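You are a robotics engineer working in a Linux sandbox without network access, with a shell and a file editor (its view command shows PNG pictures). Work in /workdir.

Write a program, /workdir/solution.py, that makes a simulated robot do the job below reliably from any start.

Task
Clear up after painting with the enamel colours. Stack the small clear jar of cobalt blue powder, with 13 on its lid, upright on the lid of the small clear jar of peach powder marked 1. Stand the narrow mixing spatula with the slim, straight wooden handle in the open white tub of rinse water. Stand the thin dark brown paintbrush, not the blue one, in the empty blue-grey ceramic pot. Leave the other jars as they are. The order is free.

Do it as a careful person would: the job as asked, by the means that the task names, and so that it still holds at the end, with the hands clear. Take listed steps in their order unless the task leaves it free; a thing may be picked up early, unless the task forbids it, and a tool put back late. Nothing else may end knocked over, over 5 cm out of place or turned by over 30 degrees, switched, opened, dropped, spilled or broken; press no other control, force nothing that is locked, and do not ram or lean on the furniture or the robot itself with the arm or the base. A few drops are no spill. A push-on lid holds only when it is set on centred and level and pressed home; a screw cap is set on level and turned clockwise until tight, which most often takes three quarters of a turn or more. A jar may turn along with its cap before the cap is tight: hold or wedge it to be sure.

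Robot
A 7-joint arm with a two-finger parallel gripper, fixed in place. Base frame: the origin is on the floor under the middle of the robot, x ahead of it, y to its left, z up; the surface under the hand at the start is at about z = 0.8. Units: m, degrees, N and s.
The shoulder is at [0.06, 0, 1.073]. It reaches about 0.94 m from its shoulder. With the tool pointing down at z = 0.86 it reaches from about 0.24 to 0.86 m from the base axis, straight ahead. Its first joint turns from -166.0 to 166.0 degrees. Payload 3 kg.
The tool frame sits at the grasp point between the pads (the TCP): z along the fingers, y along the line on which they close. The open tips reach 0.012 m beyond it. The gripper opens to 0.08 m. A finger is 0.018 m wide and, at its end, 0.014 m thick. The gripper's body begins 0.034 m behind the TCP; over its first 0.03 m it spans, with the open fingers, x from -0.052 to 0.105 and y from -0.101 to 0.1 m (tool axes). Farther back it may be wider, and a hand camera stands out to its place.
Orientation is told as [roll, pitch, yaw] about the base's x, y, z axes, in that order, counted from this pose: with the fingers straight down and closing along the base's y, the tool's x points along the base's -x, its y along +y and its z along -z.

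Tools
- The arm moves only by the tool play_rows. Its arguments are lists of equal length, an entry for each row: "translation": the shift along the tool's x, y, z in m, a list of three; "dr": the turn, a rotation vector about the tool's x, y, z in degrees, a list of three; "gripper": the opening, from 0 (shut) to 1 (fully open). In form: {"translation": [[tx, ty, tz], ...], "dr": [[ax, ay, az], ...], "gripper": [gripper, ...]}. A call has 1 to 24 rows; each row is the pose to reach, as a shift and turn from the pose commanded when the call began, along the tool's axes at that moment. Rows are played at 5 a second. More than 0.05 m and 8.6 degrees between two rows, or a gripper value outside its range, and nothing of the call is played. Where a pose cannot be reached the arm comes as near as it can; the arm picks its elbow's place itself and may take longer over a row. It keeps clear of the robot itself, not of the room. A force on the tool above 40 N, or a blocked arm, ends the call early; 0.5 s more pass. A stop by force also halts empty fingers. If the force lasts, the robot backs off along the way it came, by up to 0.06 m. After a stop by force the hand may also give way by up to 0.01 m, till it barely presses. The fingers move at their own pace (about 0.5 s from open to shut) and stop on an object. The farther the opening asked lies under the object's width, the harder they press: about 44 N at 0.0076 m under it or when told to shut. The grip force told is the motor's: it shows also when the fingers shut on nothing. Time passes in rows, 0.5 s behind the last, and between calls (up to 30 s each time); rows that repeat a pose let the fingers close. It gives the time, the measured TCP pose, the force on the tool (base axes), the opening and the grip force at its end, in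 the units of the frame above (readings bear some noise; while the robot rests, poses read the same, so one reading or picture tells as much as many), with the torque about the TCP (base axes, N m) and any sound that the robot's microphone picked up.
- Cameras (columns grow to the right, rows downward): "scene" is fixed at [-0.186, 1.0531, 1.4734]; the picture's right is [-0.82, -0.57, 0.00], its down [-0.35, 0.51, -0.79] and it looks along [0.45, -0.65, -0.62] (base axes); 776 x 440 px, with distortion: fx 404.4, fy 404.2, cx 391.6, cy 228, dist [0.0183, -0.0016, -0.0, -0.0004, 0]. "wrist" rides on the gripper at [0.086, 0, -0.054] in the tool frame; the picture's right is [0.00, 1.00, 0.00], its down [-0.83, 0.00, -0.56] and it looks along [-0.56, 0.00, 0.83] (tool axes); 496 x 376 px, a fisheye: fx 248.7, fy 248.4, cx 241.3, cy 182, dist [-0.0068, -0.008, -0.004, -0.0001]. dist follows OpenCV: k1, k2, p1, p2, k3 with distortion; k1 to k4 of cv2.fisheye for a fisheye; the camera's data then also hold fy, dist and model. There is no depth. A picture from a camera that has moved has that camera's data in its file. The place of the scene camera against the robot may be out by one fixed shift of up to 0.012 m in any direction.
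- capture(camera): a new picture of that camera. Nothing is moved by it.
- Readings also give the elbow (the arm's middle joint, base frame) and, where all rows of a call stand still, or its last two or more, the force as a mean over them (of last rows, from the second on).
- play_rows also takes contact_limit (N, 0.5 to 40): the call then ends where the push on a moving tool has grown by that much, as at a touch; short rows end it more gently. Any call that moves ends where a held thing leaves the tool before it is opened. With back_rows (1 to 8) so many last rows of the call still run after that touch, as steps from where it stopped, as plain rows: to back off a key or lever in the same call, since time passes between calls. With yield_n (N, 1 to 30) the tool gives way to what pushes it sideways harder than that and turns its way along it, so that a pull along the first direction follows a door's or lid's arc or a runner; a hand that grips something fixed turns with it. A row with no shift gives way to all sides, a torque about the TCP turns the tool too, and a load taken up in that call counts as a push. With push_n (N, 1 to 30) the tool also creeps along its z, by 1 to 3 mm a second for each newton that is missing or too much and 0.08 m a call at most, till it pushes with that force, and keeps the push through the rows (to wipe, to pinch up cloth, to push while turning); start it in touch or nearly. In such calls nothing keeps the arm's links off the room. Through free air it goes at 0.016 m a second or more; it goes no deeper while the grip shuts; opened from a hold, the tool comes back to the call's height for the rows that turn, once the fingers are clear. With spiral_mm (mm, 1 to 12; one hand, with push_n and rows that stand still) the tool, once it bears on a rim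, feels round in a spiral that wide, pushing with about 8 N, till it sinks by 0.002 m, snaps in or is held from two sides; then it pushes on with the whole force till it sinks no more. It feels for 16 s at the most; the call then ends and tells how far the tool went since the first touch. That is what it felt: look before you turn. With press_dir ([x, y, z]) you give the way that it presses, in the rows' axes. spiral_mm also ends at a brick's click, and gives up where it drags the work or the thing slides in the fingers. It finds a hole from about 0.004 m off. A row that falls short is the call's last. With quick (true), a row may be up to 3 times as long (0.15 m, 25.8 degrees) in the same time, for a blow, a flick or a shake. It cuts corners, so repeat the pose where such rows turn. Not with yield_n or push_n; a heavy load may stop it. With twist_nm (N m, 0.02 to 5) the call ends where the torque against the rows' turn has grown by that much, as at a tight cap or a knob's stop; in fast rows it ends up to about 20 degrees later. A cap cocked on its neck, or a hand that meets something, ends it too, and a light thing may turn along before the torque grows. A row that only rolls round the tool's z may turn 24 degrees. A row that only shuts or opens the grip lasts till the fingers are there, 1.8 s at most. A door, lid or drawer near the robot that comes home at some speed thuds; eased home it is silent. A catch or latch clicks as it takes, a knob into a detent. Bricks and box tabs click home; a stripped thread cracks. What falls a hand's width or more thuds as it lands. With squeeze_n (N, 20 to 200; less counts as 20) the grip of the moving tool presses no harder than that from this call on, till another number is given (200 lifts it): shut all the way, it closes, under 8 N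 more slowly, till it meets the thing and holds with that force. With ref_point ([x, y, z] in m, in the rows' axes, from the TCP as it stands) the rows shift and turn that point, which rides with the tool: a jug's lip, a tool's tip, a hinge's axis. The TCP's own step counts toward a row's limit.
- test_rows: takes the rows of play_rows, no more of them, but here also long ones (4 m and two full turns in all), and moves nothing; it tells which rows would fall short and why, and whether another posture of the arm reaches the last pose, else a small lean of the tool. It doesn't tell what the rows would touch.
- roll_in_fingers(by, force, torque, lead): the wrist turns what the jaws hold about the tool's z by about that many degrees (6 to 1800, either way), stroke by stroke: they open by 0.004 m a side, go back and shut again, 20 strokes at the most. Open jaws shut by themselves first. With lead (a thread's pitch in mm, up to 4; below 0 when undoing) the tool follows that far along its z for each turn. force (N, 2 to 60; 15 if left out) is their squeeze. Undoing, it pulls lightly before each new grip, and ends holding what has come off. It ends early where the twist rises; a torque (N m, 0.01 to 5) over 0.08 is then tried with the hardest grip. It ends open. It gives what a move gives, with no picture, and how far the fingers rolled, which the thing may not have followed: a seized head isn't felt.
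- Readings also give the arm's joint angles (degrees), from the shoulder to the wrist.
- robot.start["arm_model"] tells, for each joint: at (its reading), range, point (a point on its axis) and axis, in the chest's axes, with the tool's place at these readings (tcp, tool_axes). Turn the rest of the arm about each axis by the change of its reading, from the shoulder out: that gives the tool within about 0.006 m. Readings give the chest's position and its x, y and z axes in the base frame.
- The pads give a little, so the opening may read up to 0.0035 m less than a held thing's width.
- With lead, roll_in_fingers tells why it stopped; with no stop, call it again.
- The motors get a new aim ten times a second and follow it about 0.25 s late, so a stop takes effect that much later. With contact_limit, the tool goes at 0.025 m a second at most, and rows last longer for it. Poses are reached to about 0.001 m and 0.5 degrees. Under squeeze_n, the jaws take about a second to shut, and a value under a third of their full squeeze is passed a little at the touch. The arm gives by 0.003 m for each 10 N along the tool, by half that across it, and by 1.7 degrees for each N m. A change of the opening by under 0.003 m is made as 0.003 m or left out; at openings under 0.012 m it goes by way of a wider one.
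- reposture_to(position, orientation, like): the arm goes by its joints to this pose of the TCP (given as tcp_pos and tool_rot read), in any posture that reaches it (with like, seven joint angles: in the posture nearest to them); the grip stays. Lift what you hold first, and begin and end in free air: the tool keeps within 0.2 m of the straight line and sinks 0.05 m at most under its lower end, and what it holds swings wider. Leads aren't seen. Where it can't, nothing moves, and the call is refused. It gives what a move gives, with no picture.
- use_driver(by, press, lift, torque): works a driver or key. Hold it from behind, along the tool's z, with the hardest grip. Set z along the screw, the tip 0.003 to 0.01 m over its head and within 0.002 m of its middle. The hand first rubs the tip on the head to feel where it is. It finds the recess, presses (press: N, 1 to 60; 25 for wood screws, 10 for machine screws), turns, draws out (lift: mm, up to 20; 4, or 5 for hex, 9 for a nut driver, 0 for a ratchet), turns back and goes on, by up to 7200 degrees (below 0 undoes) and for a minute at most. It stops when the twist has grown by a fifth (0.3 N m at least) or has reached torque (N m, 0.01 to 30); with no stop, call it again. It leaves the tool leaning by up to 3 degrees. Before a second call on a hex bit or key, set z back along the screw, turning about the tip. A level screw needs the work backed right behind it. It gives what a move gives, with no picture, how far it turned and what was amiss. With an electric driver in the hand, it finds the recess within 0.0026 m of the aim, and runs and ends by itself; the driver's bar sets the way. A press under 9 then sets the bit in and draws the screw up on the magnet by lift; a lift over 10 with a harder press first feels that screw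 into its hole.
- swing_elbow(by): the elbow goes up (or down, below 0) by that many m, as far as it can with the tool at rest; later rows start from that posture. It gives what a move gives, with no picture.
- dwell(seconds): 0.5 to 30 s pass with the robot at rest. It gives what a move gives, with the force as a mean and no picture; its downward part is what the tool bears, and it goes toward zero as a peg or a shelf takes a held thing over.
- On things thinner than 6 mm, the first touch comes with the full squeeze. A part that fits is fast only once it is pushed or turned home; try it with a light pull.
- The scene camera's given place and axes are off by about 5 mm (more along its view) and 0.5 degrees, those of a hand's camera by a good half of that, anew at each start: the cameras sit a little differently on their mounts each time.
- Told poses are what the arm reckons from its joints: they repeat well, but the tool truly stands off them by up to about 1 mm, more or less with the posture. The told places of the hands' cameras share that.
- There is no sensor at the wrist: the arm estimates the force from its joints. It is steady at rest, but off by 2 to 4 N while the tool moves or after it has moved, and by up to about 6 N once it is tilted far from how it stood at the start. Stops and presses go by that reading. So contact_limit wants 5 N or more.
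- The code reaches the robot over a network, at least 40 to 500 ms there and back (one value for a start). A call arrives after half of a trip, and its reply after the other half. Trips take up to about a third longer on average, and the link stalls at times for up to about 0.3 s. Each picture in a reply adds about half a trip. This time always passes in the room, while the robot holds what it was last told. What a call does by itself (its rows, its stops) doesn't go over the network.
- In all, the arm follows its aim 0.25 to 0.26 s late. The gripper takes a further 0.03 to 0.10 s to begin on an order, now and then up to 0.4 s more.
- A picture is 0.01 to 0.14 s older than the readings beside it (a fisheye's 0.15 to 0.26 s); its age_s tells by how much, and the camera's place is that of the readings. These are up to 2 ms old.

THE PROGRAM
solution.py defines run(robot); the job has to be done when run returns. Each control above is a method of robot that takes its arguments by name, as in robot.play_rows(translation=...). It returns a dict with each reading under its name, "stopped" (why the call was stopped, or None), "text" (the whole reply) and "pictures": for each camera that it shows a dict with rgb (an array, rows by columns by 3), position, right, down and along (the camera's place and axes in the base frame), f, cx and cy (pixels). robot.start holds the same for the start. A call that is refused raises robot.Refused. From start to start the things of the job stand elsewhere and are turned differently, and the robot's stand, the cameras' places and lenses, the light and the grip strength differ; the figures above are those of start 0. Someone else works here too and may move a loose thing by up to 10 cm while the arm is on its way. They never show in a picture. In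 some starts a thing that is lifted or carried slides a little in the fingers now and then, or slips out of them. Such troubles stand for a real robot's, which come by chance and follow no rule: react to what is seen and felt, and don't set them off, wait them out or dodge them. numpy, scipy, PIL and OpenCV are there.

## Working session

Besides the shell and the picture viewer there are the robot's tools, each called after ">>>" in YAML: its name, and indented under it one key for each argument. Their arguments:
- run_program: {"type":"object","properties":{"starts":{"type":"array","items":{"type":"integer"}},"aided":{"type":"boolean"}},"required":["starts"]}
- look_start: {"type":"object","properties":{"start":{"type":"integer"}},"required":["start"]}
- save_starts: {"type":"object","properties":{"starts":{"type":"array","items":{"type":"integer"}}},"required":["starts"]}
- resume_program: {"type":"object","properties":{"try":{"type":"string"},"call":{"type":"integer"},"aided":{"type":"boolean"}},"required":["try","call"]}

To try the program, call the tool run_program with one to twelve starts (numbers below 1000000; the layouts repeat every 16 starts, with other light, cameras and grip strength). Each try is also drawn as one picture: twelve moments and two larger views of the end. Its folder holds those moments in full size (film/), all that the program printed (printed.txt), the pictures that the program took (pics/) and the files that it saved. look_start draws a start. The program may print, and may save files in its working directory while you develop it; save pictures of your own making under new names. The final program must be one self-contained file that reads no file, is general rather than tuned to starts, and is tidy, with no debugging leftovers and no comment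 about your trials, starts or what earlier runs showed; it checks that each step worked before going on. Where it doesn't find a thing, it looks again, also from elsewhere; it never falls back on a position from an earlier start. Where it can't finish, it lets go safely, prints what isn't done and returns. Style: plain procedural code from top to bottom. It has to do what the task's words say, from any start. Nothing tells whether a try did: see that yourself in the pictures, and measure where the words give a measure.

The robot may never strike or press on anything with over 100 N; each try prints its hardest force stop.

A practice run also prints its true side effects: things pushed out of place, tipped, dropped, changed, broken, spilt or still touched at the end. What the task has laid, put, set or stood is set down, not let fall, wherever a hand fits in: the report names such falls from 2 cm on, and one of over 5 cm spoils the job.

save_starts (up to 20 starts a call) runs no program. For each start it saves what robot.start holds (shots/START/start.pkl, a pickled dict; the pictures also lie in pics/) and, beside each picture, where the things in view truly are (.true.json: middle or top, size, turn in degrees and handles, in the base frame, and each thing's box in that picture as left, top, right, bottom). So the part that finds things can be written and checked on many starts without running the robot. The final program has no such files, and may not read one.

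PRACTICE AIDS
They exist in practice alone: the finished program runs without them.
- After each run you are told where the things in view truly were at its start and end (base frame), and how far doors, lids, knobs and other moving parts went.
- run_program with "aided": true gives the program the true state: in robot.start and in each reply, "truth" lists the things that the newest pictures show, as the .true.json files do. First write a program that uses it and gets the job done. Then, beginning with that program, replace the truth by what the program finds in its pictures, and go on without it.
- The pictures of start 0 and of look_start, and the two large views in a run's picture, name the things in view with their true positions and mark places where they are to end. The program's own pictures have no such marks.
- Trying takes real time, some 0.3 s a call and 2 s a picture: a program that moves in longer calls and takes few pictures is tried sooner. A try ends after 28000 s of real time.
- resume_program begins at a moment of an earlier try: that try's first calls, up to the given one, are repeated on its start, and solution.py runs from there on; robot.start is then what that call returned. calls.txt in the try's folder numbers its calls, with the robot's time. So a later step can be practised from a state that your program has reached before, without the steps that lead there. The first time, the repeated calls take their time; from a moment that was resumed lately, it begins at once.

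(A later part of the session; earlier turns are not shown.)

View /workdir/view/a.png

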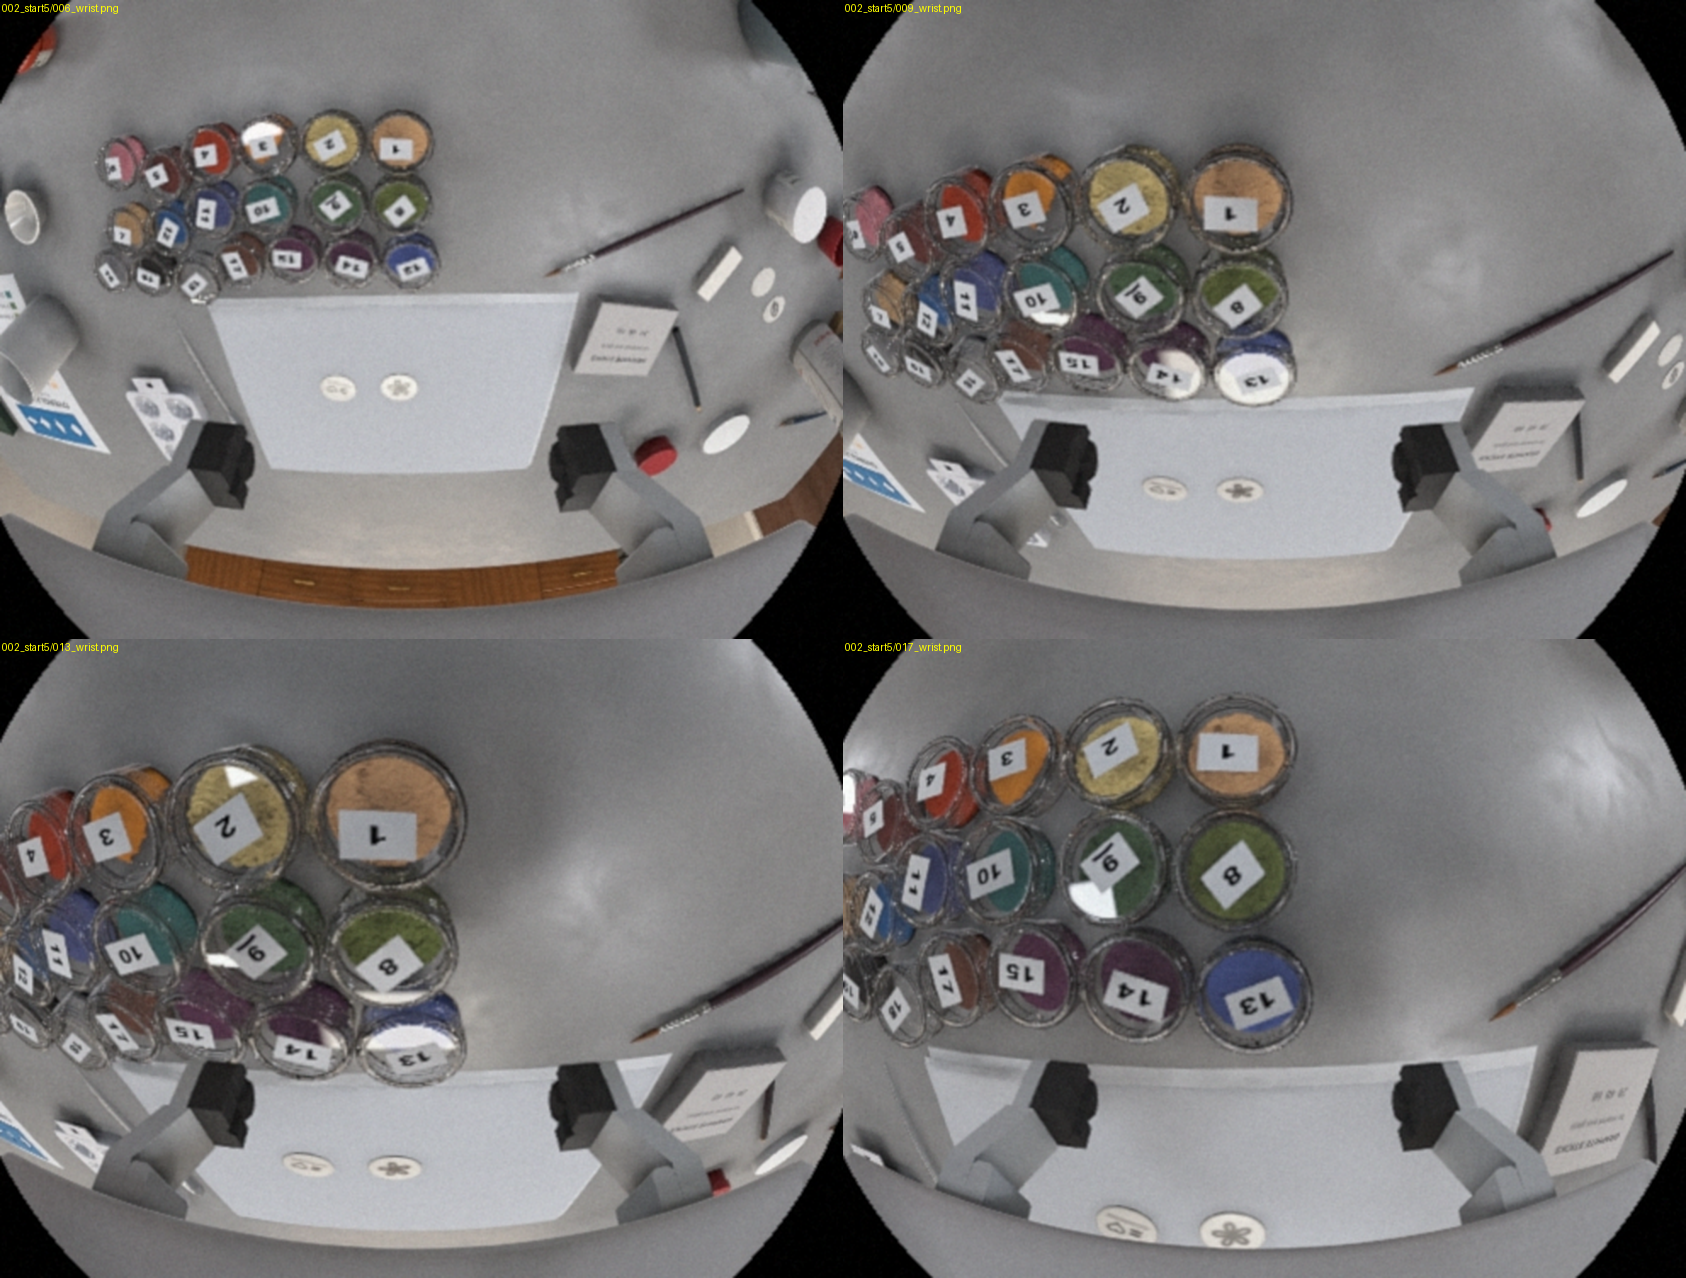

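View /workdir/view/b.png

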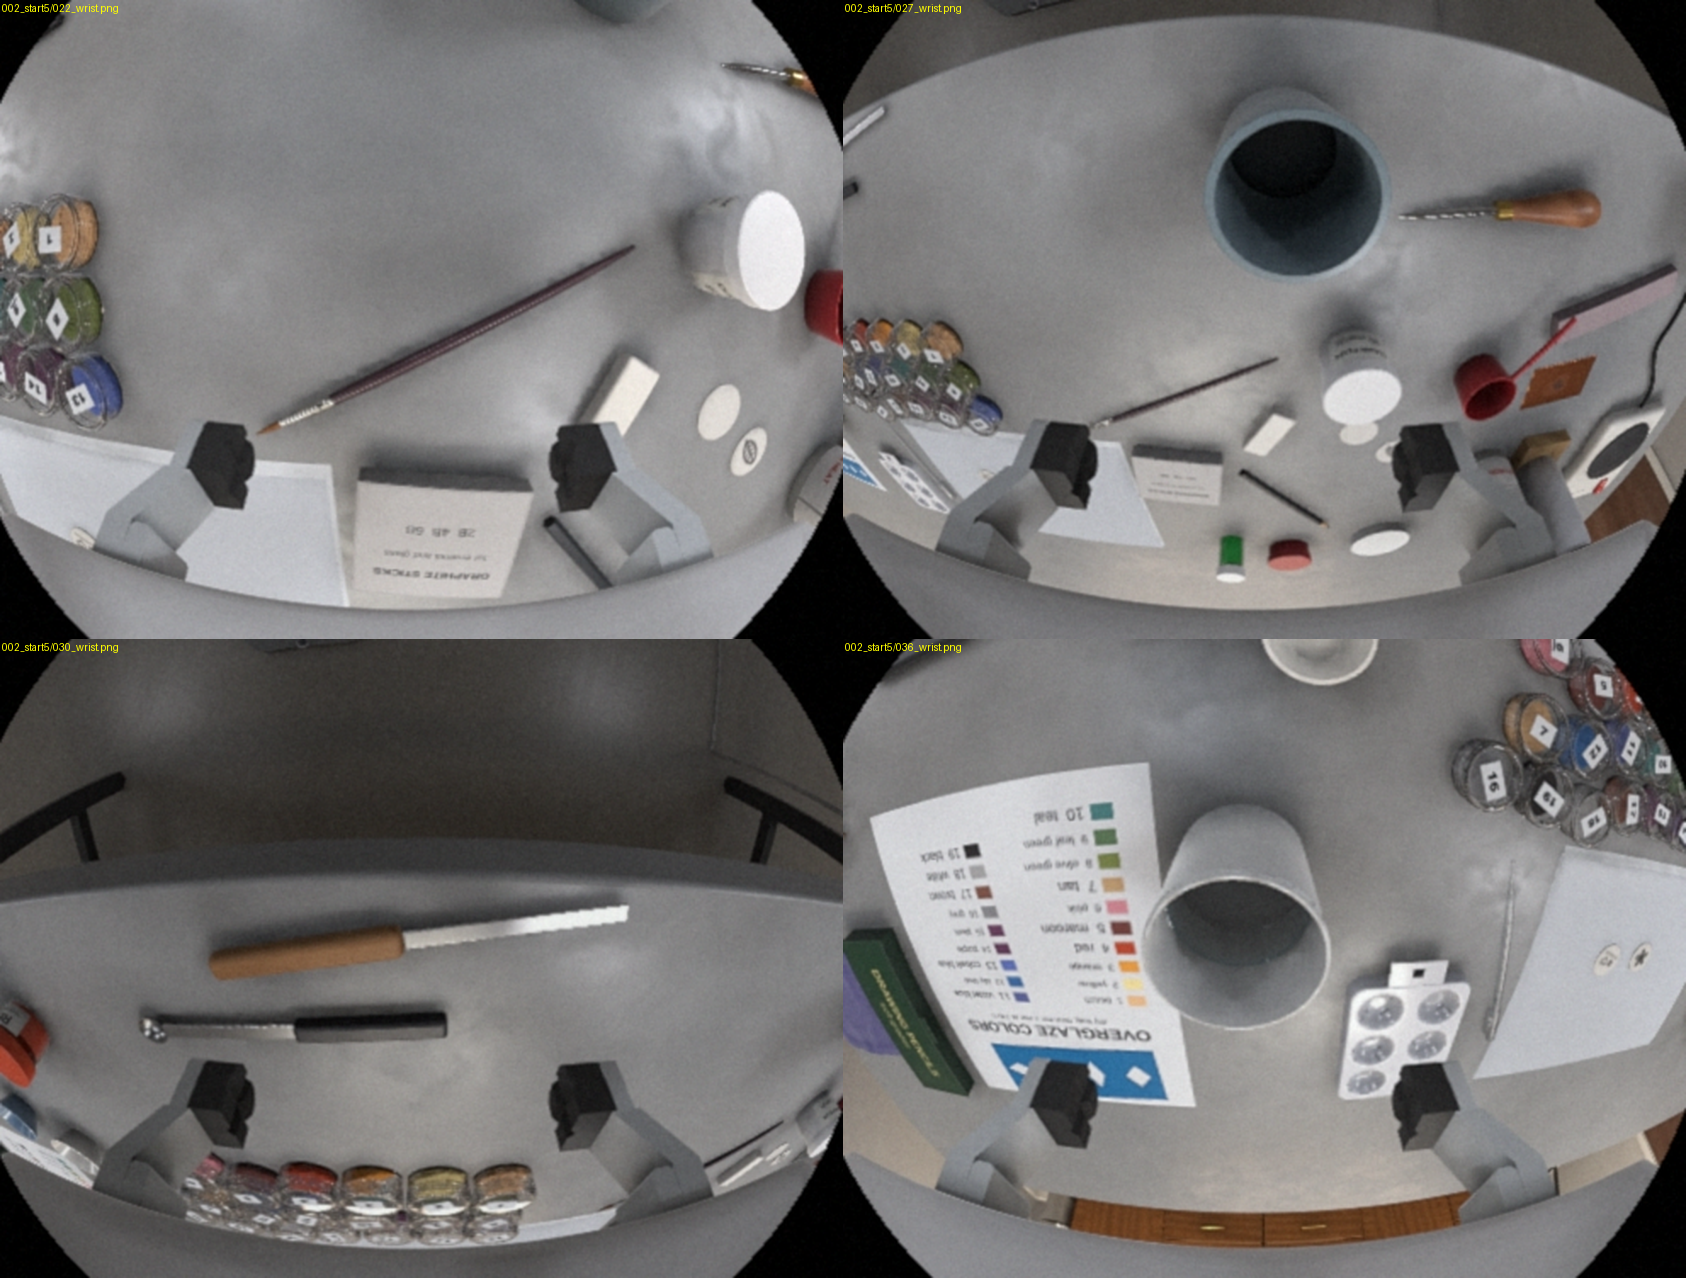

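View /workdir/view/c.png

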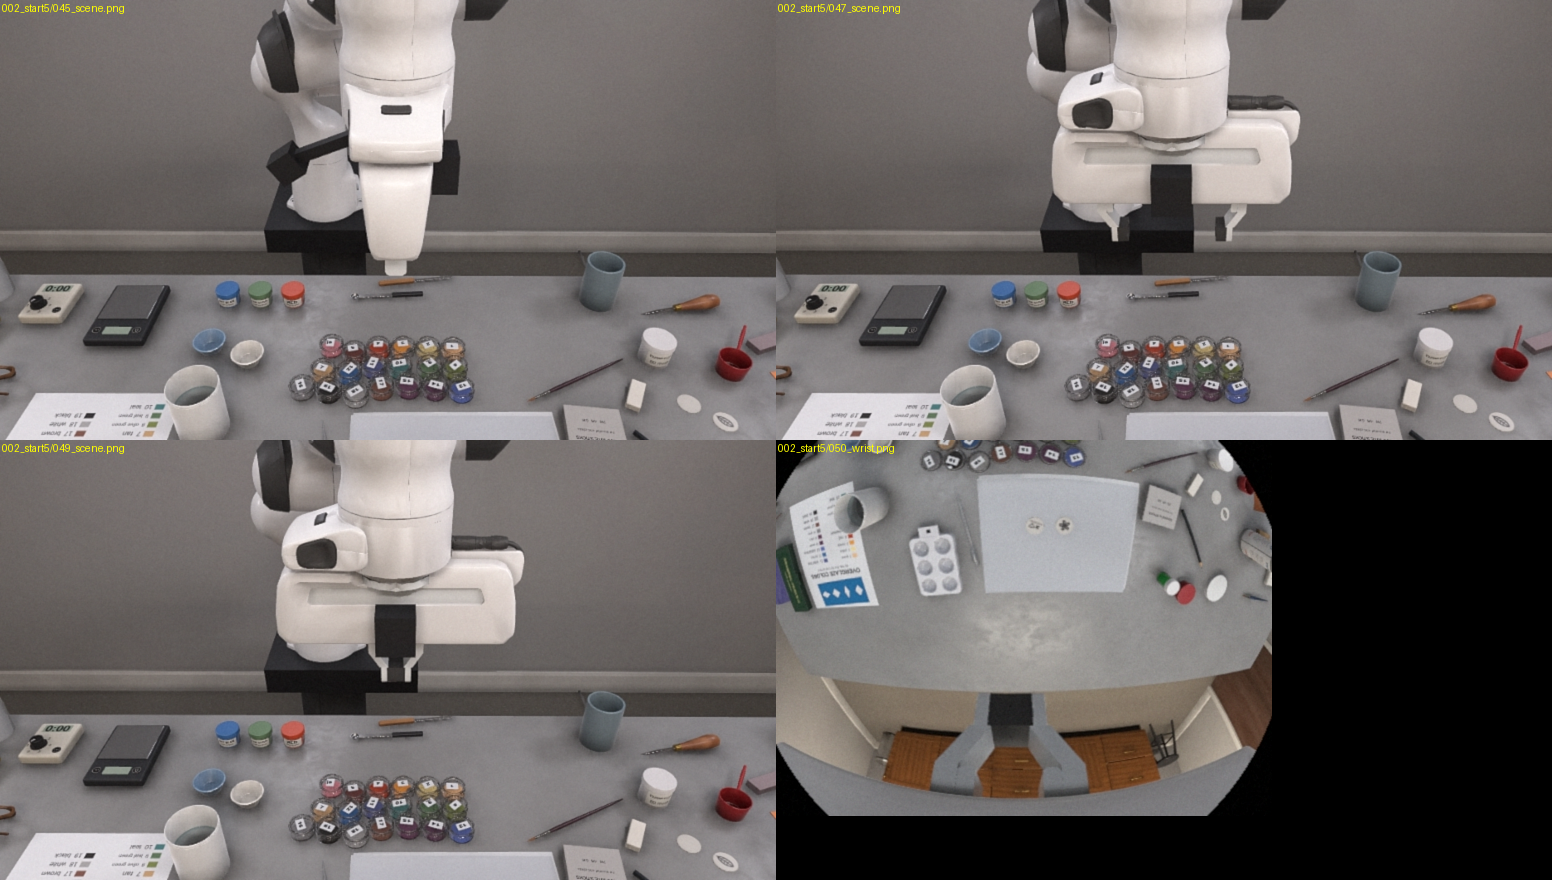

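```bash
cd /workdir; cat > dev/lib.py <<'E'
import numpy as np, cv2, pickle, json
from scipy.spatial.transform import Rotation as Rot
R0=np.diag([-1.,1.,-1.])
def rot_of(r): return Rot.from_euler('xyz',r['tool_rot'],degrees=True).as_matrix()@R0
def tool(yaw,tilt=0.):
    return Rot.from_euler('z',yaw,degrees=True).as_matrix()@R0@Rot.from_euler('y',tilt,degrees=True).as_matrix()
S={}
def init(robot):
    S['r']=robot.start; S['g']=1.
def move(robot,p,R=None,g=None,step=0.04,ang=8.,**kw):
    p=np.array(p,float); R=rot_of(S['r']) if R is None else R
    g=S['g'] if g is None else g
    while True:
        p0=np.array(S['r']['tcp_pos']); Rc=rot_of(S['r'])
        d=Rc.T@(p-p0); w=Rot.from_matrix(Rc.T@R).as_rotvec(degrees=True)
        n=max(1,int(np.ceil(max(np.linalg.norm(d)/step,np.linalg.norm(w)/ang))))
        m=min(n,23)
        fr=[(i+1)/n for i in range(m)]; fr.append(fr[-1])
        r=robot.play_rows(translation=[(d*f).tolist() for f in fr],dr=[(w*f).tolist() for f in fr],gripper=[g]*len(fr),**kw)
        S['g']=g; S['r']=r
        if r['stopped'] or 'out of reach' in r['text']:
            print('STOP',r['stopped'],r['text']); return r
        if m==n: return r
def truth(r):
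    return {t['name']:t for t in r['truth']}
def brief(r): return ' '.join(f'{k}={r.get(k)}' for k in ('clock','tcp_pos','tool_rot','force','finger_gap','grasp_force','joint angles'))
E
cat dev/lib.py > solution.py; cat >> solution.py <<'E'
def run(robot):
    init(robot)
    cam=np.array(robot.start['pictures']['scene']['position'])
    p=np.array([0.84,0.17,1.17])
    y=p+np.array([-0.04,0,0.05])-cam; y/=np.linalg.norm(y)
    x=np.cross(y,[0,0,-1.]); x/=np.linalg.norm(x); z=np.cross(x,y)
    R=np.c_[x,y,z]
    move(robot,[0.65,0.17,1.2],tool(80))
    r=move(robot,p,R); r=move(robot,p,R); print(brief(r)); robot.capture(camera='scene'); pickle.dump(r,open('side.pkl','wb'))
    R2=R@Rot.from_euler('z',90,degrees=True).as_matrix()
    r=move(robot,p,R2); r=move(robot,p,R2); print(brief(r)); robot.capture(camera='scene'); pickle.dump(r,open('front.pkl','wb'))
    move(robot,[0.55,0.3,1.0],tool(0))
    for t in (0,15,30):
        r=move(robot,[0.50,0.34,0.84],tool(0,t),g=0.25)
        r=move(robot,[0.50,0.34,0.822],tool(0,t)); print('pre',brief(r))
        r=move(robot,[0.50,0.34,0.80],tool(0,t),step=0.001,contact_limit=6); print('touch',t,brief(r))
        q=np.array(r['tcp_pos'])
        for k in range(4):
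            r=robot.play_rows(translation=[(rot_of(r).T@[0,0,0.001]).tolist()]*3,dr=[[0,0,0]]*3,gripper=[0.25]*3); S['r']=r; print('  up',brief(r))
    r=move(robot,[0.50,0.34,0.9],tool(0,0))
    print(robot.test_rows(translation=[[0,0,0]]*3,dr=[[0,0,50],[0,0,100],[0,0,125]],gripper=[1]*3)['text'])
    for y in (-60,-80,-90,-100,-110):
        r=move(robot,[0.50,0.34,0.9],tool(y,0)); print(y,brief(r),r['elbow'])
E
```

```text
(no output)
```

>>> run_program:
  starts: [5]

```text
start 5: the program ran to its end; ended at 63 s after 36 calls; force stops 0; side effects: none; picture: runs/003_start5/film.png
truly, at the start (base frame, m): cobalt blue powder jar middle [0.661, 0.262, 0.809], turned -90.0 degrees; jar lid middle [0.583, 0.257, 0.815], turned -90.0 degrees; mixing spatula middle [0.41, 0.202, 0.804], turned 99.0 degrees; rinse water tub middle [0.72, -0.095, 0.844], turned -90.0 degrees; fine brush middle [0.635, 0.436, 0.803], turned -63.0 degrees; brush pot middle [0.457, 0.516, 0.842], turned 177.0 degrees; red paint pot lid middle [0.465, -0.01, 0.827], turned -90.0 degrees; jar lid middle [0.577, 0.067, 0.815], turned -90.0 degrees; leaf green paint pot lid middle [0.465, -0.066, 0.827], turned -90.0 degrees; jar lid middle [0.591, 0.103, 0.815], turned -90.0 degrees; red paint pot middle [0.465, -0.01, 0.815], turned -90.0 degrees; jar lid middle [0.627, 0.059, 0.815], turned -90.0 degrees; pink powder jar middle [0.578, 0.066, 0.809], turned -90.0 degrees; jar lid middle [0.581, 0.14, 0.815], turned -90.0 degrees; jar lid middle [0.63, 0.098, 0.815], turned -90.0 degrees; jar lid middle [0.619, 0.134, 0.815], turned -90.0 degrees
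truly, at the end (base frame, m): cobalt blue powder jar middle [0.661, 0.262, 0.809], turned -90.0 degrees; jar lid middle [0.583, 0.257, 0.815], turned -90.0 degrees; mixing spatula middle [0.41, 0.202, 0.804], turned 99.0 degrees; rinse water tub middle [0.72, -0.095, 0.844], turned -90.0 degrees; fine brush middle [0.635, 0.436, 0.803], turned -63.0 degrees; brush pot middle [0.457, 0.516, 0.842], turned 177.0 degrees; peach powder jar middle [0.583, 0.257, 0.809], turned -90.0 degrees; jar lid middle [0.581, 0.217, 0.815], turned -90.0 degrees; jar lid middle [0.621, 0.257, 0.815], turned -90.0 degrees; yellow powder jar middle [0.581, 0.217, 0.809], turned -90.0 degrees; olive green powder jar middle [0.621, 0.257, 0.809], turned -90.0 degrees; jar lid middle [0.62, 0.218, 0.815], turned -90.0 degrees; powder spoon middle [0.45, 0.151, 0.803], turned -86.0 degrees; leaf green powder jar middle [0.62, 0.218, 0.809], turned -90.0 degrees; jar lid middle [0.661, 0.262, 0.815], turned -90.0 degrees; jar lid middle [0.581, 0.179, 0.815], turned -90.0 degrees
0.06, -0.08]
finger_gap: 0.0203
grasp_force: 0.1
joint angles: [27.9, 36.6, 5.6, 103.9, 13.8, 66.0, 24.7]
elbow: [0.2811, 0.126, 1.2781]
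joints allow a turn about the tool's z of: [100.0, -270.0]
chest position: [0.0001, 0.0, 1.0729]
chest axes: [[1.0, 0.0, 0.0], [0.0, 1.0, 0.0], [0.0, 0.0, 1.0]]
stopped in row 11: the force on the tool changed by as much as was asked; the commanded pose now lies on the row's line, as far along as the tool got
touch 30 clock=45.9 tcp_pos=[0.4995, 0.3396, 0.8157] tool_rot=[-0.1, 30.1, -0.2] force=[0.4, -1.3, 0.5] finger_gap=0.0203 grasp_force=0.1 joint angles=[27.9, 36.6, 5.6, 103.9, 13.8, 66.0, 24.7]
  up clock=47.4 tcp_pos=[0.5005, 0.3396, 0.8167] tool_rot=[-0.1, 30.1, -0.2] force=[0.1, -1.5, -0.9] finger_gap=0.0203 grasp_force=0.0 joint angles=[27.9, 36.6, 5.5, 103.7, 13.8, 66.2, 24.7]
  up clock=48.9 tcp_pos=[0.5004, 0.3397, 0.8175] tool_rot=[-0.1, 30.1, -0.2] force=[0.7, -0.7, -0.7] finger_gap=0.0203 grasp_force=0.0 joint angles=[27.9, 36.5, 5.5, 103.7, 13.8, 66.3, 24.7]
  up clock=50.4 tcp_pos=[0.5003, 0.3394, 0.8187] tool_rot=[-0.1, 30.1, -0.2] force=[0.7, -2.2, -0.6] finger_gap=0.0203 grasp_force=0.1 joint angles=[27.9, 36.4, 5.5, 103.7, 13.8, 66.4, 24.8]
  up clock=51.9 tcp_pos=[0.5004, 0.3396, 0.8197] tool_rot=[-0.1, 30.1, -0.2] force=[0.2, -1.5, 0.0] finger_gap=0.0203 grasp_force=0.0 joint angles=[27.9, 36.3, 5.5, 103.8, 13.8, 66.5, 24.8]
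every row is in reach
-60 clock=56.7 tcp_pos=[0.5001, 0.3402, 0.9] tool_rot=[-0.1, 0.0, -60.1] force=[-1.1, -0.5, 2.0] finger_gap=0.0203 grasp_force=0.0 joint angles=[44.1, 15.7, -6.5, 125.7, 2.8, 38.8, 95.8] [0.184, 0.108, 1.355]
-80 clock=58.4 tcp_pos=[0.5003, 0.3396, 0.9003] tool_rot=[-0.1, 0.0, -79.9] force=[0.2, 0.6, 2.1] finger_gap=0.0203 grasp_force=0.1 joint angles=[46.6, 15.7, -8.9, 125.8, 4.0, 38.8, 114.8] [0.182, 0.1101, 1.3549]
-90 clock=59.9 tcp_pos=[0.5, 0.3397, 0.8995] tool_rot=[0.1, 0.1, -90.1] force=[-0.6, -0.8, 0.6] finger_gap=0.0203 grasp_force=0.1 joint angles=[66.0, 17.6, -28.4, 125.8, 13.1, 39.2, 118.6] [0.1628, 0.1349, 1.3519]
-100 clock=61.4 tcp_pos=[0.499, 0.3402, 0.8998] tool_rot=[0.3, 0.0, -99.8] force=[-2.0, -1.8, 3.5] finger_gap=0.0203 grasp_force=0.0 joint angles=[87.9, 24.2, -50.5, 125.0, 27.6, 42.3, 118.7] [0.1302, 0.175, 1.3403]
-110 clock=62.8 tcp_pos=[0.5002, 0.3401, 0.9002] tool_rot=[-0.3, 0.0, -110.3] force=[-0.1, -0.2, 1.5] finger_gap=0.0203 grasp_force=0.1 joint angles=[100.4, 35.2, -64.9, 122.9, 43.4, 49.8, 118.9] [0.0961, 0.2209, 1.3111]
```

```bash
cd /workdir; grep -E "^(pre|touch|  up|clock=|STOP)" runs/003_start5/printed.txt | cut -c1-170; ls runs/003_start5 runs/003_start5/pics
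cat > dev/cam.py <<'E'
import numpy as np, cv2, json, pickle
from PIL import Image
def load(f):
    p=json.load(open(f[:-4]+'.json')); p['rgb']=np.array(Image.open(f).convert('RGB')); return p
def project(p,X):
    X=np.asarray(X,float); Rm=np.array([p['right'],p['down'],p['along']]); c=(X-np.array(p['position']))@Rm.T
    k=p['dist']
    if p['model']=='fisheye':
        r=np.hypot(c[...,0],c[...,1])+1e-12; t=np.arctan2(r,c[...,2]); t2=t*t
        s=t*(1+t2*(k[0]+t2*(k[1]+t2*(k[2]+t2*k[3]))))/r
        x,y=c[...,0]*s,c[...,1]*s
    else:
        x,y=c[...,0]/c[...,2],c[...,1]/c[...,2]; r2=x*x+y*y; s=1+r2*(k[0]+r2*(k[1]+r2*k[4]))
        x,y=x*s+2*k[2]*x*y+k[3]*(r2+2*x*x), y*s+k[2]*(r2+2*y*y)+2*k[3]*x*y
    return np.stack([p['cx']+p['f']*x,p['cy']+p['fy']*y],-1)
E
cat > dev/side.py <<'E'
import sys,glob; sys.path.insert(0,'dev')
from cam import *; from lib import rot_of
fs=sorted(glob.glob('runs/003_start5/pics/*scene.png'))[1:]
out=[]
for f,k,ax in zip(fs,('side','front'),(0,1)):
    p=load(f); r=pickle.load(open(f'runs/003_start5/{k}.pkl','rb')); R=rot_of(r)
    u,v=np.meshgrid(np.arange(-0.13,0.13,0.0004),np.arange(-0.26,0.03,0.0004))
    X=np.array(r['tcp_pos'])+u[...,None]*R[:,ax]+v[...,None]*R[:,2]
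    m=project(p,X).astype(np.float32); im=cv2.remap(p['rgb'],m[...,0],m[...,1],cv2.INTER_CUBIC)
    for a in np.arange(-0.12,0.13,0.02):
        c=int((a+0.13)/0.0004); im[::4,c]=(0,255,0); cv2.putText(im,f'{a*1000:.0f}',(c,10),0,0.35,(255,255,0))
    for a in np.arange(-0.24,0.03,0.02):
        c=int((a+0.26)/0.0004); im[c,::4]=(0,255,0); cv2.putText(im,f'{a*1000:.0f}',(0,c),0,0.35,(255,255,0))
    out.append(im)
Image.fromarray(np.hstack(out)).save('view/a.png')
E
python3 dev/side.py
```

```text
clock=6.6 tcp_pos=[0.8404, 0.1695, 1.1701] tool_rot=[-31.9, -0.2, 89.4] force=[-0.7, 2.2, 3.7] finger_gap=0.08 grasp_force=0.0 joint angles=[11.0, 28.8, 3.2, 74.6, -12.0,
clock=11.9 tcp_pos=[0.8401, 0.1699, 1.1698] tool_rot=[-0.1, -31.9, -0.3] force=[0.4, 1.4, 2.5] finger_gap=0.08 grasp_force=0.1 joint angles=[21.1, 29.0, -10.3, 75.0, -3.2
pre clock=18.8 tcp_pos=[0.4994, 0.3402, 0.822] tool_rot=[-0.1, -0.2, -0.3] force=[-0.2, -1.4, 1.6] finger_gap=0.0203 grasp_force=0.0 joint angles=[39.6, 25.1, -1.7, 125.8
STOP stopped in row 13: the force on the tool changed by as much as was asked; the commanded pose now lies on the row's line, as far along as the tool got clock: 22.3
touch 0 clock=22.3 tcp_pos=[0.5007, 0.34, 0.813] tool_rot=[0.3, -0.1, -0.3] force=[-1.1, 1.4, 3.0] finger_gap=0.0203 grasp_force=0.0 joint angles=[39.0, 26.3, -1.3, 125.6
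  up clock=23.7 tcp_pos=[0.5006, 0.3403, 0.814] tool_rot=[0.4, -0.1, -0.3] force=[-0.4, 1.5, 1.8] finger_gap=0.0203 grasp_force=0.1 joint angles=[39.0, 26.2, -1.3, 125.7,
  up clock=25.2 tcp_pos=[0.5007, 0.34, 0.8151] tool_rot=[0.4, -0.1, -0.3] force=[-0.7, 1.8, 2.2] finger_gap=0.0203 grasp_force=0.1 joint angles=[39.0, 26.1, -1.3, 125.7, 
  up clock=26.8 tcp_pos=[0.5007, 0.3401, 0.8161] tool_rot=[0.4, -0.1, -0.3] force=[-1.8, 0.0, 1.3] finger_gap=0.0203 grasp_force=0.1 joint angles=[39.0, 25.9, -1.3, 125.7
  up clock=28.3 tcp_pos=[0.5008, 0.3399, 0.817] tool_rot=[0.4, -0.1, -0.3] force=[-1.9, -0.9, 0.2] finger_gap=0.0203 grasp_force=0.0 joint angles=[39.0, 25.8, -1.3, 125.7
pre clock=31.0 tcp_pos=[0.4994, 0.3396, 0.8224] tool_rot=[0.0, 15.2, 0.1] force=[-1.0, -1.1, 1.3] finger_gap=0.0203 grasp_force=0.1 joint angles=[32.3, 29.2, 3.5, 115.8, 
STOP stopped in row 12: the force on the tool changed by as much as was asked; the commanded pose now lies on the row's line, as far along as the tool got clock: 34.3
touch 15 clock=34.3 tcp_pos=[0.4994, 0.3396, 0.8147] tool_rot=[0.0, 15.2, 0.1] force=[0.7, -1.6, -0.2] finger_gap=0.0203 grasp_force=0.0 joint angles=[32.2, 30.1, 3.5, 11
  up clock=35.8 tcp_pos=[0.4993, 0.3394, 0.8158] tool_rot=[0.0, 15.2, 0.1] force=[0.7, -0.8, -1.1] finger_gap=0.0203 grasp_force=0.0 joint angles=[32.2, 29.9, 3.5, 115.7,
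  up clock=37.2 tcp_pos=[0.4996, 0.3395, 0.8169] tool_rot=[0.0, 15.2, 0.1] force=[1.6, -1.4, -0.7] finger_gap=0.0203 grasp_force=0.0 joint angles=[32.2, 29.8, 3.5, 115.7,
  up clock=38.6 tcp_pos=[0.4995, 0.3394, 0.8177] tool_rot=[0.0, 15.2, 0.1] force=[0.6, -1.5, -0.3] finger_gap=0.0203 grasp_force=0.1 joint angles=[32.2, 29.7, 3.5, 115.7,
  up clock=40.1 tcp_pos=[0.4994, 0.3395, 0.8187] tool_rot=[0.0, 15.2, 0.1] force=[0.1, -1.0, -1.0] finger_gap=0.0203 grasp_force=0.1 joint angles=[32.2, 29.6, 3.5, 115.7,
pre clock=42.9 tcp_pos=[0.4994, 0.3396, 0.8222] tool_rot=[-0.2, 29.8, 0.0] force=[-0.3, -1.8, 1.0] finger_gap=0.0203 grasp_force=0.1 joint angles=[28.1, 35.8, 5.5, 104.2,
STOP stopped in row 11: the force on the tool changed by as much as was asked; the commanded pose now lies on the row's line, as far along as the tool got clock: 45.9
touch 30 clock=45.9 tcp_pos=[0.4995, 0.3396, 0.8157] tool_rot=[-0.1, 30.1, -0.2] force=[0.4, -1.3, 0.5] finger_gap=0.0203 grasp_force=0.1 joint angles=[27.9, 36.6, 5.6, 1
  up clock=47.4 tcp_pos=[0.5005, 0.3396, 0.8167] tool_rot=[-0.1, 30.1, -0.2] force=[0.1, -1.5, -0.9] finger_gap=0.0203 grasp_force=0.0 joint angles=[27.9, 36.6, 5.5, 103.
  up clock=48.9 tcp_pos=[0.5004, 0.3397, 0.8175] tool_rot=[-0.1, 30.1, -0.2] force=[0.7, -0.7, -0.7] finger_gap=0.0203 grasp_force=0.0 joint angles=[27.9, 36.5, 5.5, 103.
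  up clock=50.4 tcp_pos=[0.5003, 0.3394, 0.8187] tool_rot=[-0.1, 30.1, -0.2] force=[0.7, -2.2, -0.6] finger_gap=0.0203 grasp_force=0.1 joint angles=[27.9, 36.4, 5.5, 103.
  up clock=51.9 tcp_pos=[0.5004, 0.3396, 0.8197] tool_rot=[-0.1, 30.1, -0.2] force=[0.2, -1.5, 0.0] finger_gap=0.0203 grasp_force=0.0 joint angles=[27.9, 36.3, 5.5, 103.8
runs/003_start5:
calls.txt
film
film.png
front.pkl
pics
printed.txt
side.pkl
solution.py

runs/003_start5/pics:
000_scene.json
000_scene.png
000_wrist.json
000_wrist.png
005_scene.json
005_scene.png
008_scene.json
008_scene.png
```

View /workdir/view/a.png

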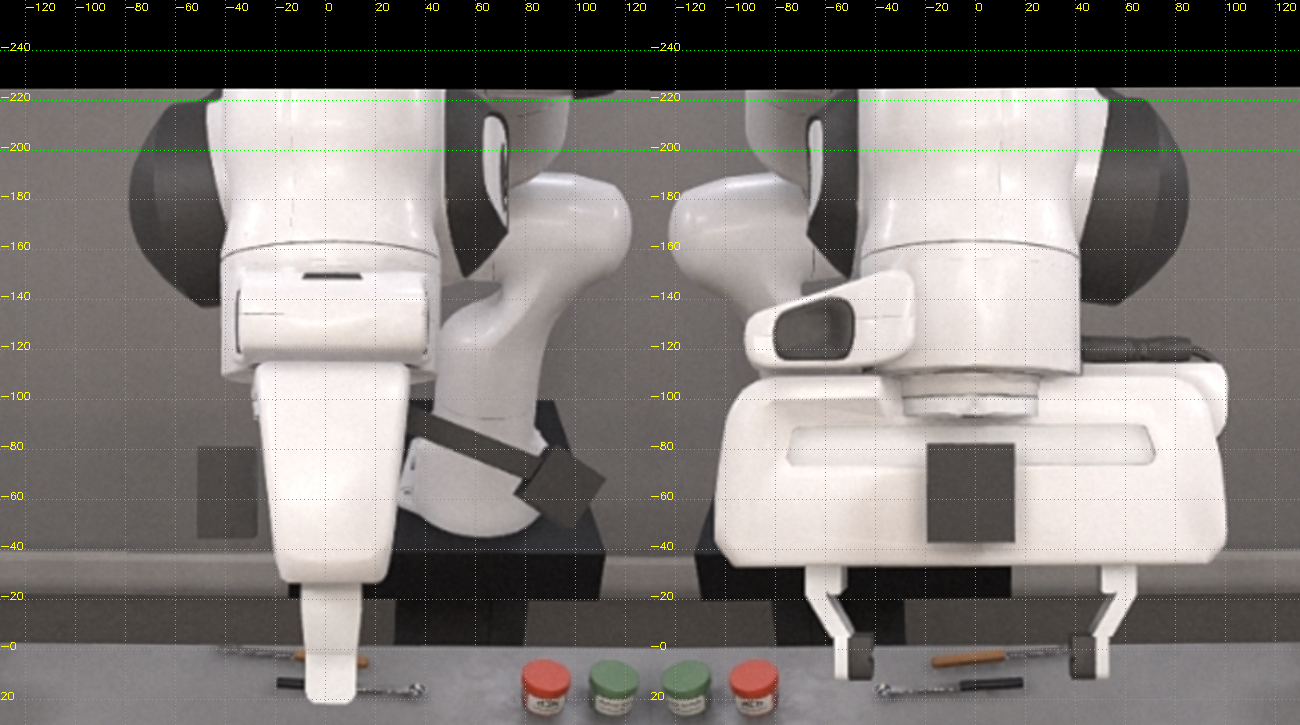

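```bash
cd /workdir; cat > dev/proto.py <<'E'
import numpy as np, cv2, pickle, json
from scipy.spatial.transform import Rotation as Rot
R0=np.diag([-1.,1.,-1.]); UP=np.array([0,0,1.])
def rot_of(r): return Rot.from_euler('xyz',r['tool_rot'],degrees=True).as_matrix()@R0
def tool(yaw,tilt=0.):
    return Rot.from_euler('z',yaw,degrees=True).as_matrix()@R0@Rot.from_euler('y',tilt,degrees=True).as_matrix()
def hd(a): return np.array([np.cos(np.radians(a)),np.sin(np.radians(a)),0])
def az(p): return np.degrees(np.arctan2(p[1],p[0]-0.06))
def wrapyaw(y,p): return az(p)+(y-az(p)+135)%360-135
S={}; T={}; LOG=[]
KEY=('cobalt blue powder jar','peach powder jar','mixing spatula','rinse water tub','fine brush','brush pot')
def note(r,tag):
    for t in r['truth']:
        n=t['name']
        if n=='jar lid' or 'paper' in n: continue
        if n in T and np.linalg.norm(np.subtract(t['centre'],T[n]['centre']))>0.0025 and n!=S.get('held'):
            print('MOVED',n,T[n]['centre'],T[n].get('yaw'),'->',t['centre'],t.get('yaw'),t.get('tilt'),'at',tag,S['r']['clock'],S['r']['tcp_pos'])
        T[n]=t
        if n==S.get('held'):
            R=rot_of(S['r']); print('  held',tag,n,np.round(R.T@(np.array(t['centre'])-S['r']['tcp_pos'])*1000,1),t['centre'],t['yaw'],t['tilt'],t['foot_top_z'],S['r']['finger_gap'],S['r']['grasp_force'])
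def cap(robot,tag,cam='wrist'):
    r=robot.capture(camera=cam); note(r,tag)
    LOG.append(dict(tag=tag,cam=cam,pic=r['pictures'][cam],truth=r['truth'],known=dict(T),state={k:v for k,v in S['r'].items() if k not in('pictures','truth')}))
def move(robot,p,yaw=None,tilt=None,g=None,step=0.04,ang=7.,**kw):
    p=np.array(p,float); yaw=S['yaw'] if yaw is None else yaw; tilt=S['tilt'] if tilt is None else tilt
    g=S['g'] if g is None else g
    p0=np.array(S['r']['tcp_pos']); y0,t0=S['yaw'],S['tilt']
    n=max(1,int(np.ceil(max(np.linalg.norm(p-p0)/step,np.hypot(yaw-y0,tilt-t0)/ang))))
    fs=[(i+1)/n for i in range(n)]
    for k in range(0,n,22):
        f=fs[k:k+22]; f.append(f[-1])
        pc=np.array(S['r']['tcp_pos']); Rc=rot_of(S['r'])
        r=robot.play_rows(translation=[(Rc.T@(p0+(p-p0)*a-pc)).tolist() for a in f],dr=[Rot.from_matrix(Rc.T@tool(y0+(yaw-y0)*a,t0+(tilt-t0)*a)).as_rotvec(degrees=True).tolist() for a in f],gripper=[g/0.08]*len(f),**kw)
        S['g']=g; S['r']=r; note(r,'move')
        if r['stopped'] or 'out of reach' in r['text']:
            print('STOP',[l for l in r['text'].split('\n') if 'stopped' in l or 'reach' in l or 'sound' in l or 'heard' in l],r['tcp_pos'],r['joint angles']); break
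        extra=[k for k in r if k not in ('stopped','text','clock','tcp_pos','tool_rot','force','torque','finger_gap','grasp_force','joint angles','elbow','chest position','chest axes','truth','pictures','mean force',"joints allow a turn about the tool's z of")]
        if extra: print('EXTRA',{k:r[k] for k in extra})
    S['yaw'],S['tilt']=yaw,tilt
    return r
def travel(robot,p,yaw,tilt,g=None,z=1.03):
    c=np.array(S['r']['tcp_pos'])
    if c[2]<z-0.01: move(robot,[c[0],c[1],z])
    move(robot,[p[0],p[1],max(z,p[2])],yaw,tilt,g)
    return move(robot,p)
def view(robot,target,dist,relyaw,tilt,tag,z=None):
    yaw=az(target)+relyaw; R=tool(yaw,tilt)
    cam=np.array(target)-dist*(R@np.array([-0.56,0,0.83])); p=cam-R@np.array([0.086,0,-0.054])
    if z is None: move(robot,p,yaw,tilt)
    else: travel(robot,p,yaw,tilt,z=z)
    cap(robot,tag)
def stick(robot,name,cont,s,sign,L,floor):
    c=np.array(T[name]['centre']); view(robot,c,0.24,0,20,name+' far',z=1.03)
    view(robot,c+0.0,0.24,40,10,name+' far2')
    k=np.array(T[cont]['centre']); k[2]=0.886
    for _ in range(3):
        c=np.array(T[name]['centre']); ψ=T[name]['yaw']+(0 if sign>0 else 180)
        G=c-hd(ψ)*s; G[2]=0.8157; yaw=wrapyaw(ψ-180,G)
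        travel(robot,G+0.10*UP,yaw,30,0.08,z=0.98); cap(robot,name+' hover')
        move(robot,G+0.045*UP,g=0.024); cap(robot,name+' low')
        if np.linalg.norm(np.array(T[name]['centre'])-c)<0.002: break
    move(robot,G+0.008*UP); r=move(robot,G-0.003*UP,step=0.0015,contact_limit=6)
    move(robot,np.array(r['tcp_pos'])+0.0005*UP)
    S['held']=name
    r=move(robot,S['r']['tcp_pos'],g=0); r=move(robot,S['r']['tcp_pos'],g=0); cap(robot,name+' shut')
    move(robot,G+0.03*UP,step=0.01); cap(robot,name+' lifted')
    move(robot,G+0.13*UP,step=0.02); cap(robot,name+' lifted2')
    yaw=az(k); grip=np.array([0.0117*-0.5,0,0.0117*0.866]); down=np.array([0.866,0,0.5]); tip=grip+down*(L/2+s)
    p=k+0.03*UP-tool(yaw,-60)@tip
    move(robot,[G[0],G[1],p[2]],step=0.03); cap(robot,name+' high')
    move(robot,p+hd(yaw)*-0.0,yaw,-60,step=0.03); cap(robot,name+' over'); cap(robot,name+' over','scene')
    k=np.array(T[cont]['centre']); k[2]=0.886; k=k-0.006*hd(yaw)
    move(robot,k+0.02*UP-tool(yaw,-60)@tip); cap(robot,name+' over2')
    k[2]=0.83; move(robot,k-tool(yaw,-60)@tip,step=0.02); cap(robot,name+' in')
    k[2]=0.795; r=move(robot,k-tool(yaw,-60)@tip,step=0.002,contact_limit=6); cap(robot,name+' bottom')
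    k=np.array(r['tcp_pos'])+tool(yaw,-60)@tip; print('tip at',k); k[2]+=0.001
    move(robot,k-tool(yaw,-47)@tip,yaw,-47,step=0.01,ang=3); cap(robot,name+' leaned'); cap(robot,name+' leaned','scene')
    move(robot,S['r']['tcp_pos'],g=0.04); cap(robot,name+' open')
    move(robot,np.array(S['r']['tcp_pos'])-0.05*tool(yaw,-47)[:,2]+0.02*UP,step=0.02); cap(robot,name+' back')
    S['held']=None
    move(robot,np.array(S['r']['tcp_pos'])+0.06*UP,yaw,0,g=0.08); cap(robot,name+' done')
def run(robot):
    try: job(robot)
    finally: pickle.dump(LOG,open('log.pkl','wb'))
def job(robot):
    S.update(r=robot.start,g=0.08,yaw=0.,tilt=0.); note(robot.start,'start')
    sc=robot.start['pictures']['scene']; aim=sc['position']+sc['along']*(0.8-sc['position'][2])/sc['along'][2]
    a0=az(aim); print('aim',aim,a0)
    for a in a0+np.array([60,30,0,-30,-60]):
        move(robot,hd(a)*0.47+[0.06,0,1.12],a,20); cap(robot,'survey')
    for n in ('rinse water tub','brush pot'):
        k=np.array(T[n]['centre']); k[2]=0.886
        view(robot,k,0.2,0,15,n+' a',z=1.05); view(robot,k,0.2,50,0,n+' b')
    stick(robot,'mixing spatula','rinse water tub',0.05,1,0.135,0.803)
    lid=np.array([t for t in robot.start['truth'] if t['name']=='jar lid'][0]['centre'])
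    view(robot,lid,0.22,0,20,'jars far',z=1.03)
    J='cobalt blue powder jar'
    tyaw=T[J]['yaw']+90
    view(robot,np.array(T[J]['centre'])+0.01*UP,0.13,0,15,'13 a'); view(robot,np.array(T[J]['centre'])+0.01*UP,0.13,60,15,'13 b')
    view(robot,lid,0.13,60,15,'1 a'); view(robot,lid,0.13,0,15,'1 b')
    for _ in range(3):
        c=np.array(T[J]['centre']); yaw=wrapyaw(tyaw+46.5,c); G=c+0.0025*hd(tyaw+46.5); G[2]=0.818
        travel(robot,G+0.09*UP,yaw,0,0.08,z=0.93); cap(robot,'13 hover')
        move(robot,G+0.03*UP,g=0.048); cap(robot,'13 low')
        if np.linalg.norm(np.array(T[J]['centre'])-c)<0.002: break
    move(robot,G,step=0.004,contact_limit=6); cap(robot,'13 around')
    S['held']=J
    move(robot,G,g=0,squeeze_n=25); move(robot,G); move(robot,G); cap(robot,'13 shut')
    move(robot,G+0.028*UP,step=0.005); cap(robot,'13 lifted')
    P=np.array(T['peach powder jar']['centre'])+G-c; P[2]=G[2]+0.028
    pot=np.array(T['brush pot']['centre'])
    if np.linalg.norm((pot-P)[:2])<0.15:
        move(robot,P+0.04*UP,wrapyaw(np.degrees(np.arctan2(*(pot-P)[1::-1])),P),step=0.01); P=np.array(T['peach powder jar']['centre'])+0.0025*hd(S['yaw']);P[2]=G[2]+0.028
    move(robot,P,step=0.01); cap(robot,'13 over')
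    r=move(robot,P-0.014*UP,step=0.0015,contact_limit=6); cap(robot,'13 down')
    move(robot,r['tcp_pos'],g=0.05,squeeze_n=200); cap(robot,'13 open')
    S['held']=None
    move(robot,P+0.06*UP,step=0.015); cap(robot,'13 done')
    view(robot,lid,0.15,0,0,'stack a'); view(robot,lid,0.15,60,0,'stack b')
    stick(robot,'fine brush','brush pot',0.035,-1,0.182,0.806)
    move(robot,np.array(S['r']['tcp_pos'])+0.05*UP); cap(robot,'end','scene')
    for n in KEY: print('END',T.get(n))
E
cp dev/proto.py solution.py
```

```text
(no output)
```

>>> run_program:
  starts: [2]
  aided: true

```text
start 2: the program crashed; ended at 126 s after 103 calls; force stops 0; side effects: none; picture: runs/004_start2/film.png
truly, at the start (base frame, m): jar lid middle [0.533, 0.357, 0.815], turned -90.0 degrees; mixing spatula middle [0.354, 0.314, 0.804], turned -90.0 degrees; rinse water tub middle [0.819, 0.014, 0.844], turned 173.0 degrees; fine brush middle [0.585, 0.536, 0.803], turned -63.0 degrees; brush pot middle [0.463, 0.539, 0.842], turned 122.0 degrees
truly, at the end (base frame, m): cobalt blue powder jar middle [0.534, 0.358, 0.829], turned -90.0 degrees; jar lid middle [0.533, 0.357, 0.815], turned -90.0 degrees; mixing spatula middle [0.826, 0.014, 0.858], turned -179.0 degrees; rinse water tub middle [0.819, 0.014, 0.844], turned 173.0 degrees; fine brush middle [0.585, 0.536, 0.803], turned -63.0 degrees; brush pot middle [0.463, 0.539, 0.842], turned 122.0 degrees; graphite box lid middle [0.678, 0.535, 0.809], turned -96.0 degrees; jar lid middle [0.534, 0.358, 0.834], turned -90.0 degrees; clear flux jar lid middle [0.54, 0.665, 0.839], turned -90.0 degrees; eraser middle [0.615, 0.612, 0.805], turned -28.0 degrees; jar lid middle [0.571, 0.356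, 0.815], turned -90.0 degrees; clear flux jar middle [0.54, 0.665, 0.821], turned -90.0 degrees; jar lid middle [0.609, 0.324, 0.815], turned -90.0 degrees; jar lid middle [0.57, 0.318, 0.815], turned -90.0 degrees; jar lid middle [0.531, 0.317, 0.815], turned -90.0 degrees; purple powder jar middle [0.609, 0.324, 0.809], turned -90.0 degrees
truly, parts that move: scale tare key slides from 0 (shut) to 2 (open) mm: -0 at the start, -0 to -0 on the way, -0 at the end; scale power key slides from 0 (shut) to 2 (open) mm: -0 at the start, -0 to -0 on the way, -0 at the end; timer start key slides from 0 (shut) to 2 (open) mm: -0 at the start, -0 to -0 on the way, -0 at the end; timer dial turns from 0 (shut) to 300 (open) degrees: 0 at the start, 0 to 0 on the way, 0 at the end; pipette bulb slides from 0 (shut) to 3 (open) mm: -0 at the start, -0 to -0 on the way, -0 at the end; pencil tin lid turns from 0 (shut) to 110 (open) degrees: -0 at the start, -0 to -0 on the way, -0 at the end
, 0.836] -90.0 0 [0.827, 0.845] 0.0362 24.6
  held move cobalt blue powder jar [2.2 0.1 9.3] [0.533, 0.357, 0.837] -90.0 0 [0.828, 0.846] 0.0362 24.3
  held 13 over cobalt blue powder jar [ 1.5 -0.6  9.3] [0.534, 0.357, 0.837] -90.0 0 [0.828, 0.846] 0.0362 24.3
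  held move cobalt blue powder jar [2.1 0.2 8.7] [0.533, 0.358, 0.829] -90.0 0 [0.82, 0.838] 0.0362 24.9
STOP ["stopped in row 8: the force on the tool changed by as much as was asked; the commanded pose now lies on the row's line, as far along as the tool got"] [0.5346, 0.3594, 0.8377] [77.9, 37.0, -41.7, 115.4, 37.1, 41.5, -33.4]
  held 13 down cobalt blue powder jar [2.1 0.2 8.7] [0.533, 0.358, 0.829] -90.0 0 [0.82, 0.838] 0.0362 24.9
  held move cobalt blue powder jar [ 1.4 -0.5  8.7] [0.534, 0.358, 0.829] -90.0 0 [0.82, 0.837] 0.0504 0.1
  held 13 open cobalt blue powder jar [ 1.4 -0.5  8.7] [0.534, 0.358, 0.829] -90.0 0 [0.82, 0.837] 0.0504 0.1
STOP ['out of reach, approached as far as the arm can: row 7 (row 7: the arm is stretched; short by 0.012 m and 3.0 degrees)'] [0.5776, 0.5058, 1.0285] [56.4, 61.4, -35.7, 31.4, 25.8, 107.6, -17.1]
Traceback (most recent call last):
  File "solution.py", line 83, in run
    try: job(robot)
         ~~~^^^^^^^
  File "solution.py", line 120, in job
    stick(robot,'fine brush','brush pot',0.035,-1,0.182,0.806)
    ~~~~~^^^^^^^^^^^^^^^^^^^^^^^^^^^^^^^^^^^^^^^^^^^^^^^^^^^^^
  File "solution.py", line 53, in stick
    c=np.array(T[name]['centre']); view(robot,c,0.24,0,20,name+' far',z=1.03)
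                                   ~~~~^^^^^^^^^^^^^^^^^^^^^^^^^^^^^^^^^^^^^^
  File "solution.py", line 50, in view
    else: travel(robot,p,yaw,tilt,z=z)
          ~~~~~~^^^^^^^^^^^^^^^^^^^^^^
  File "solution.py", line 45, in travel
    return move(robot,p)
  File "solution.py", line 33, in move
    r=robot.play_rows(translation=[(Rc.T@(p0+(p-p0)*a-pc)).tolist() for a in f],dr=[Rot.from_matrix(Rc.T@tool(y0+(yaw-y0)*a,t0+(tilt-t0)*a)).as_rotvec(degrees=True).tolist() for a in f],gripper=[g/0.08]*len(f),**kw)
Refused: row 1 steps farther than a row can; nothing moved
```

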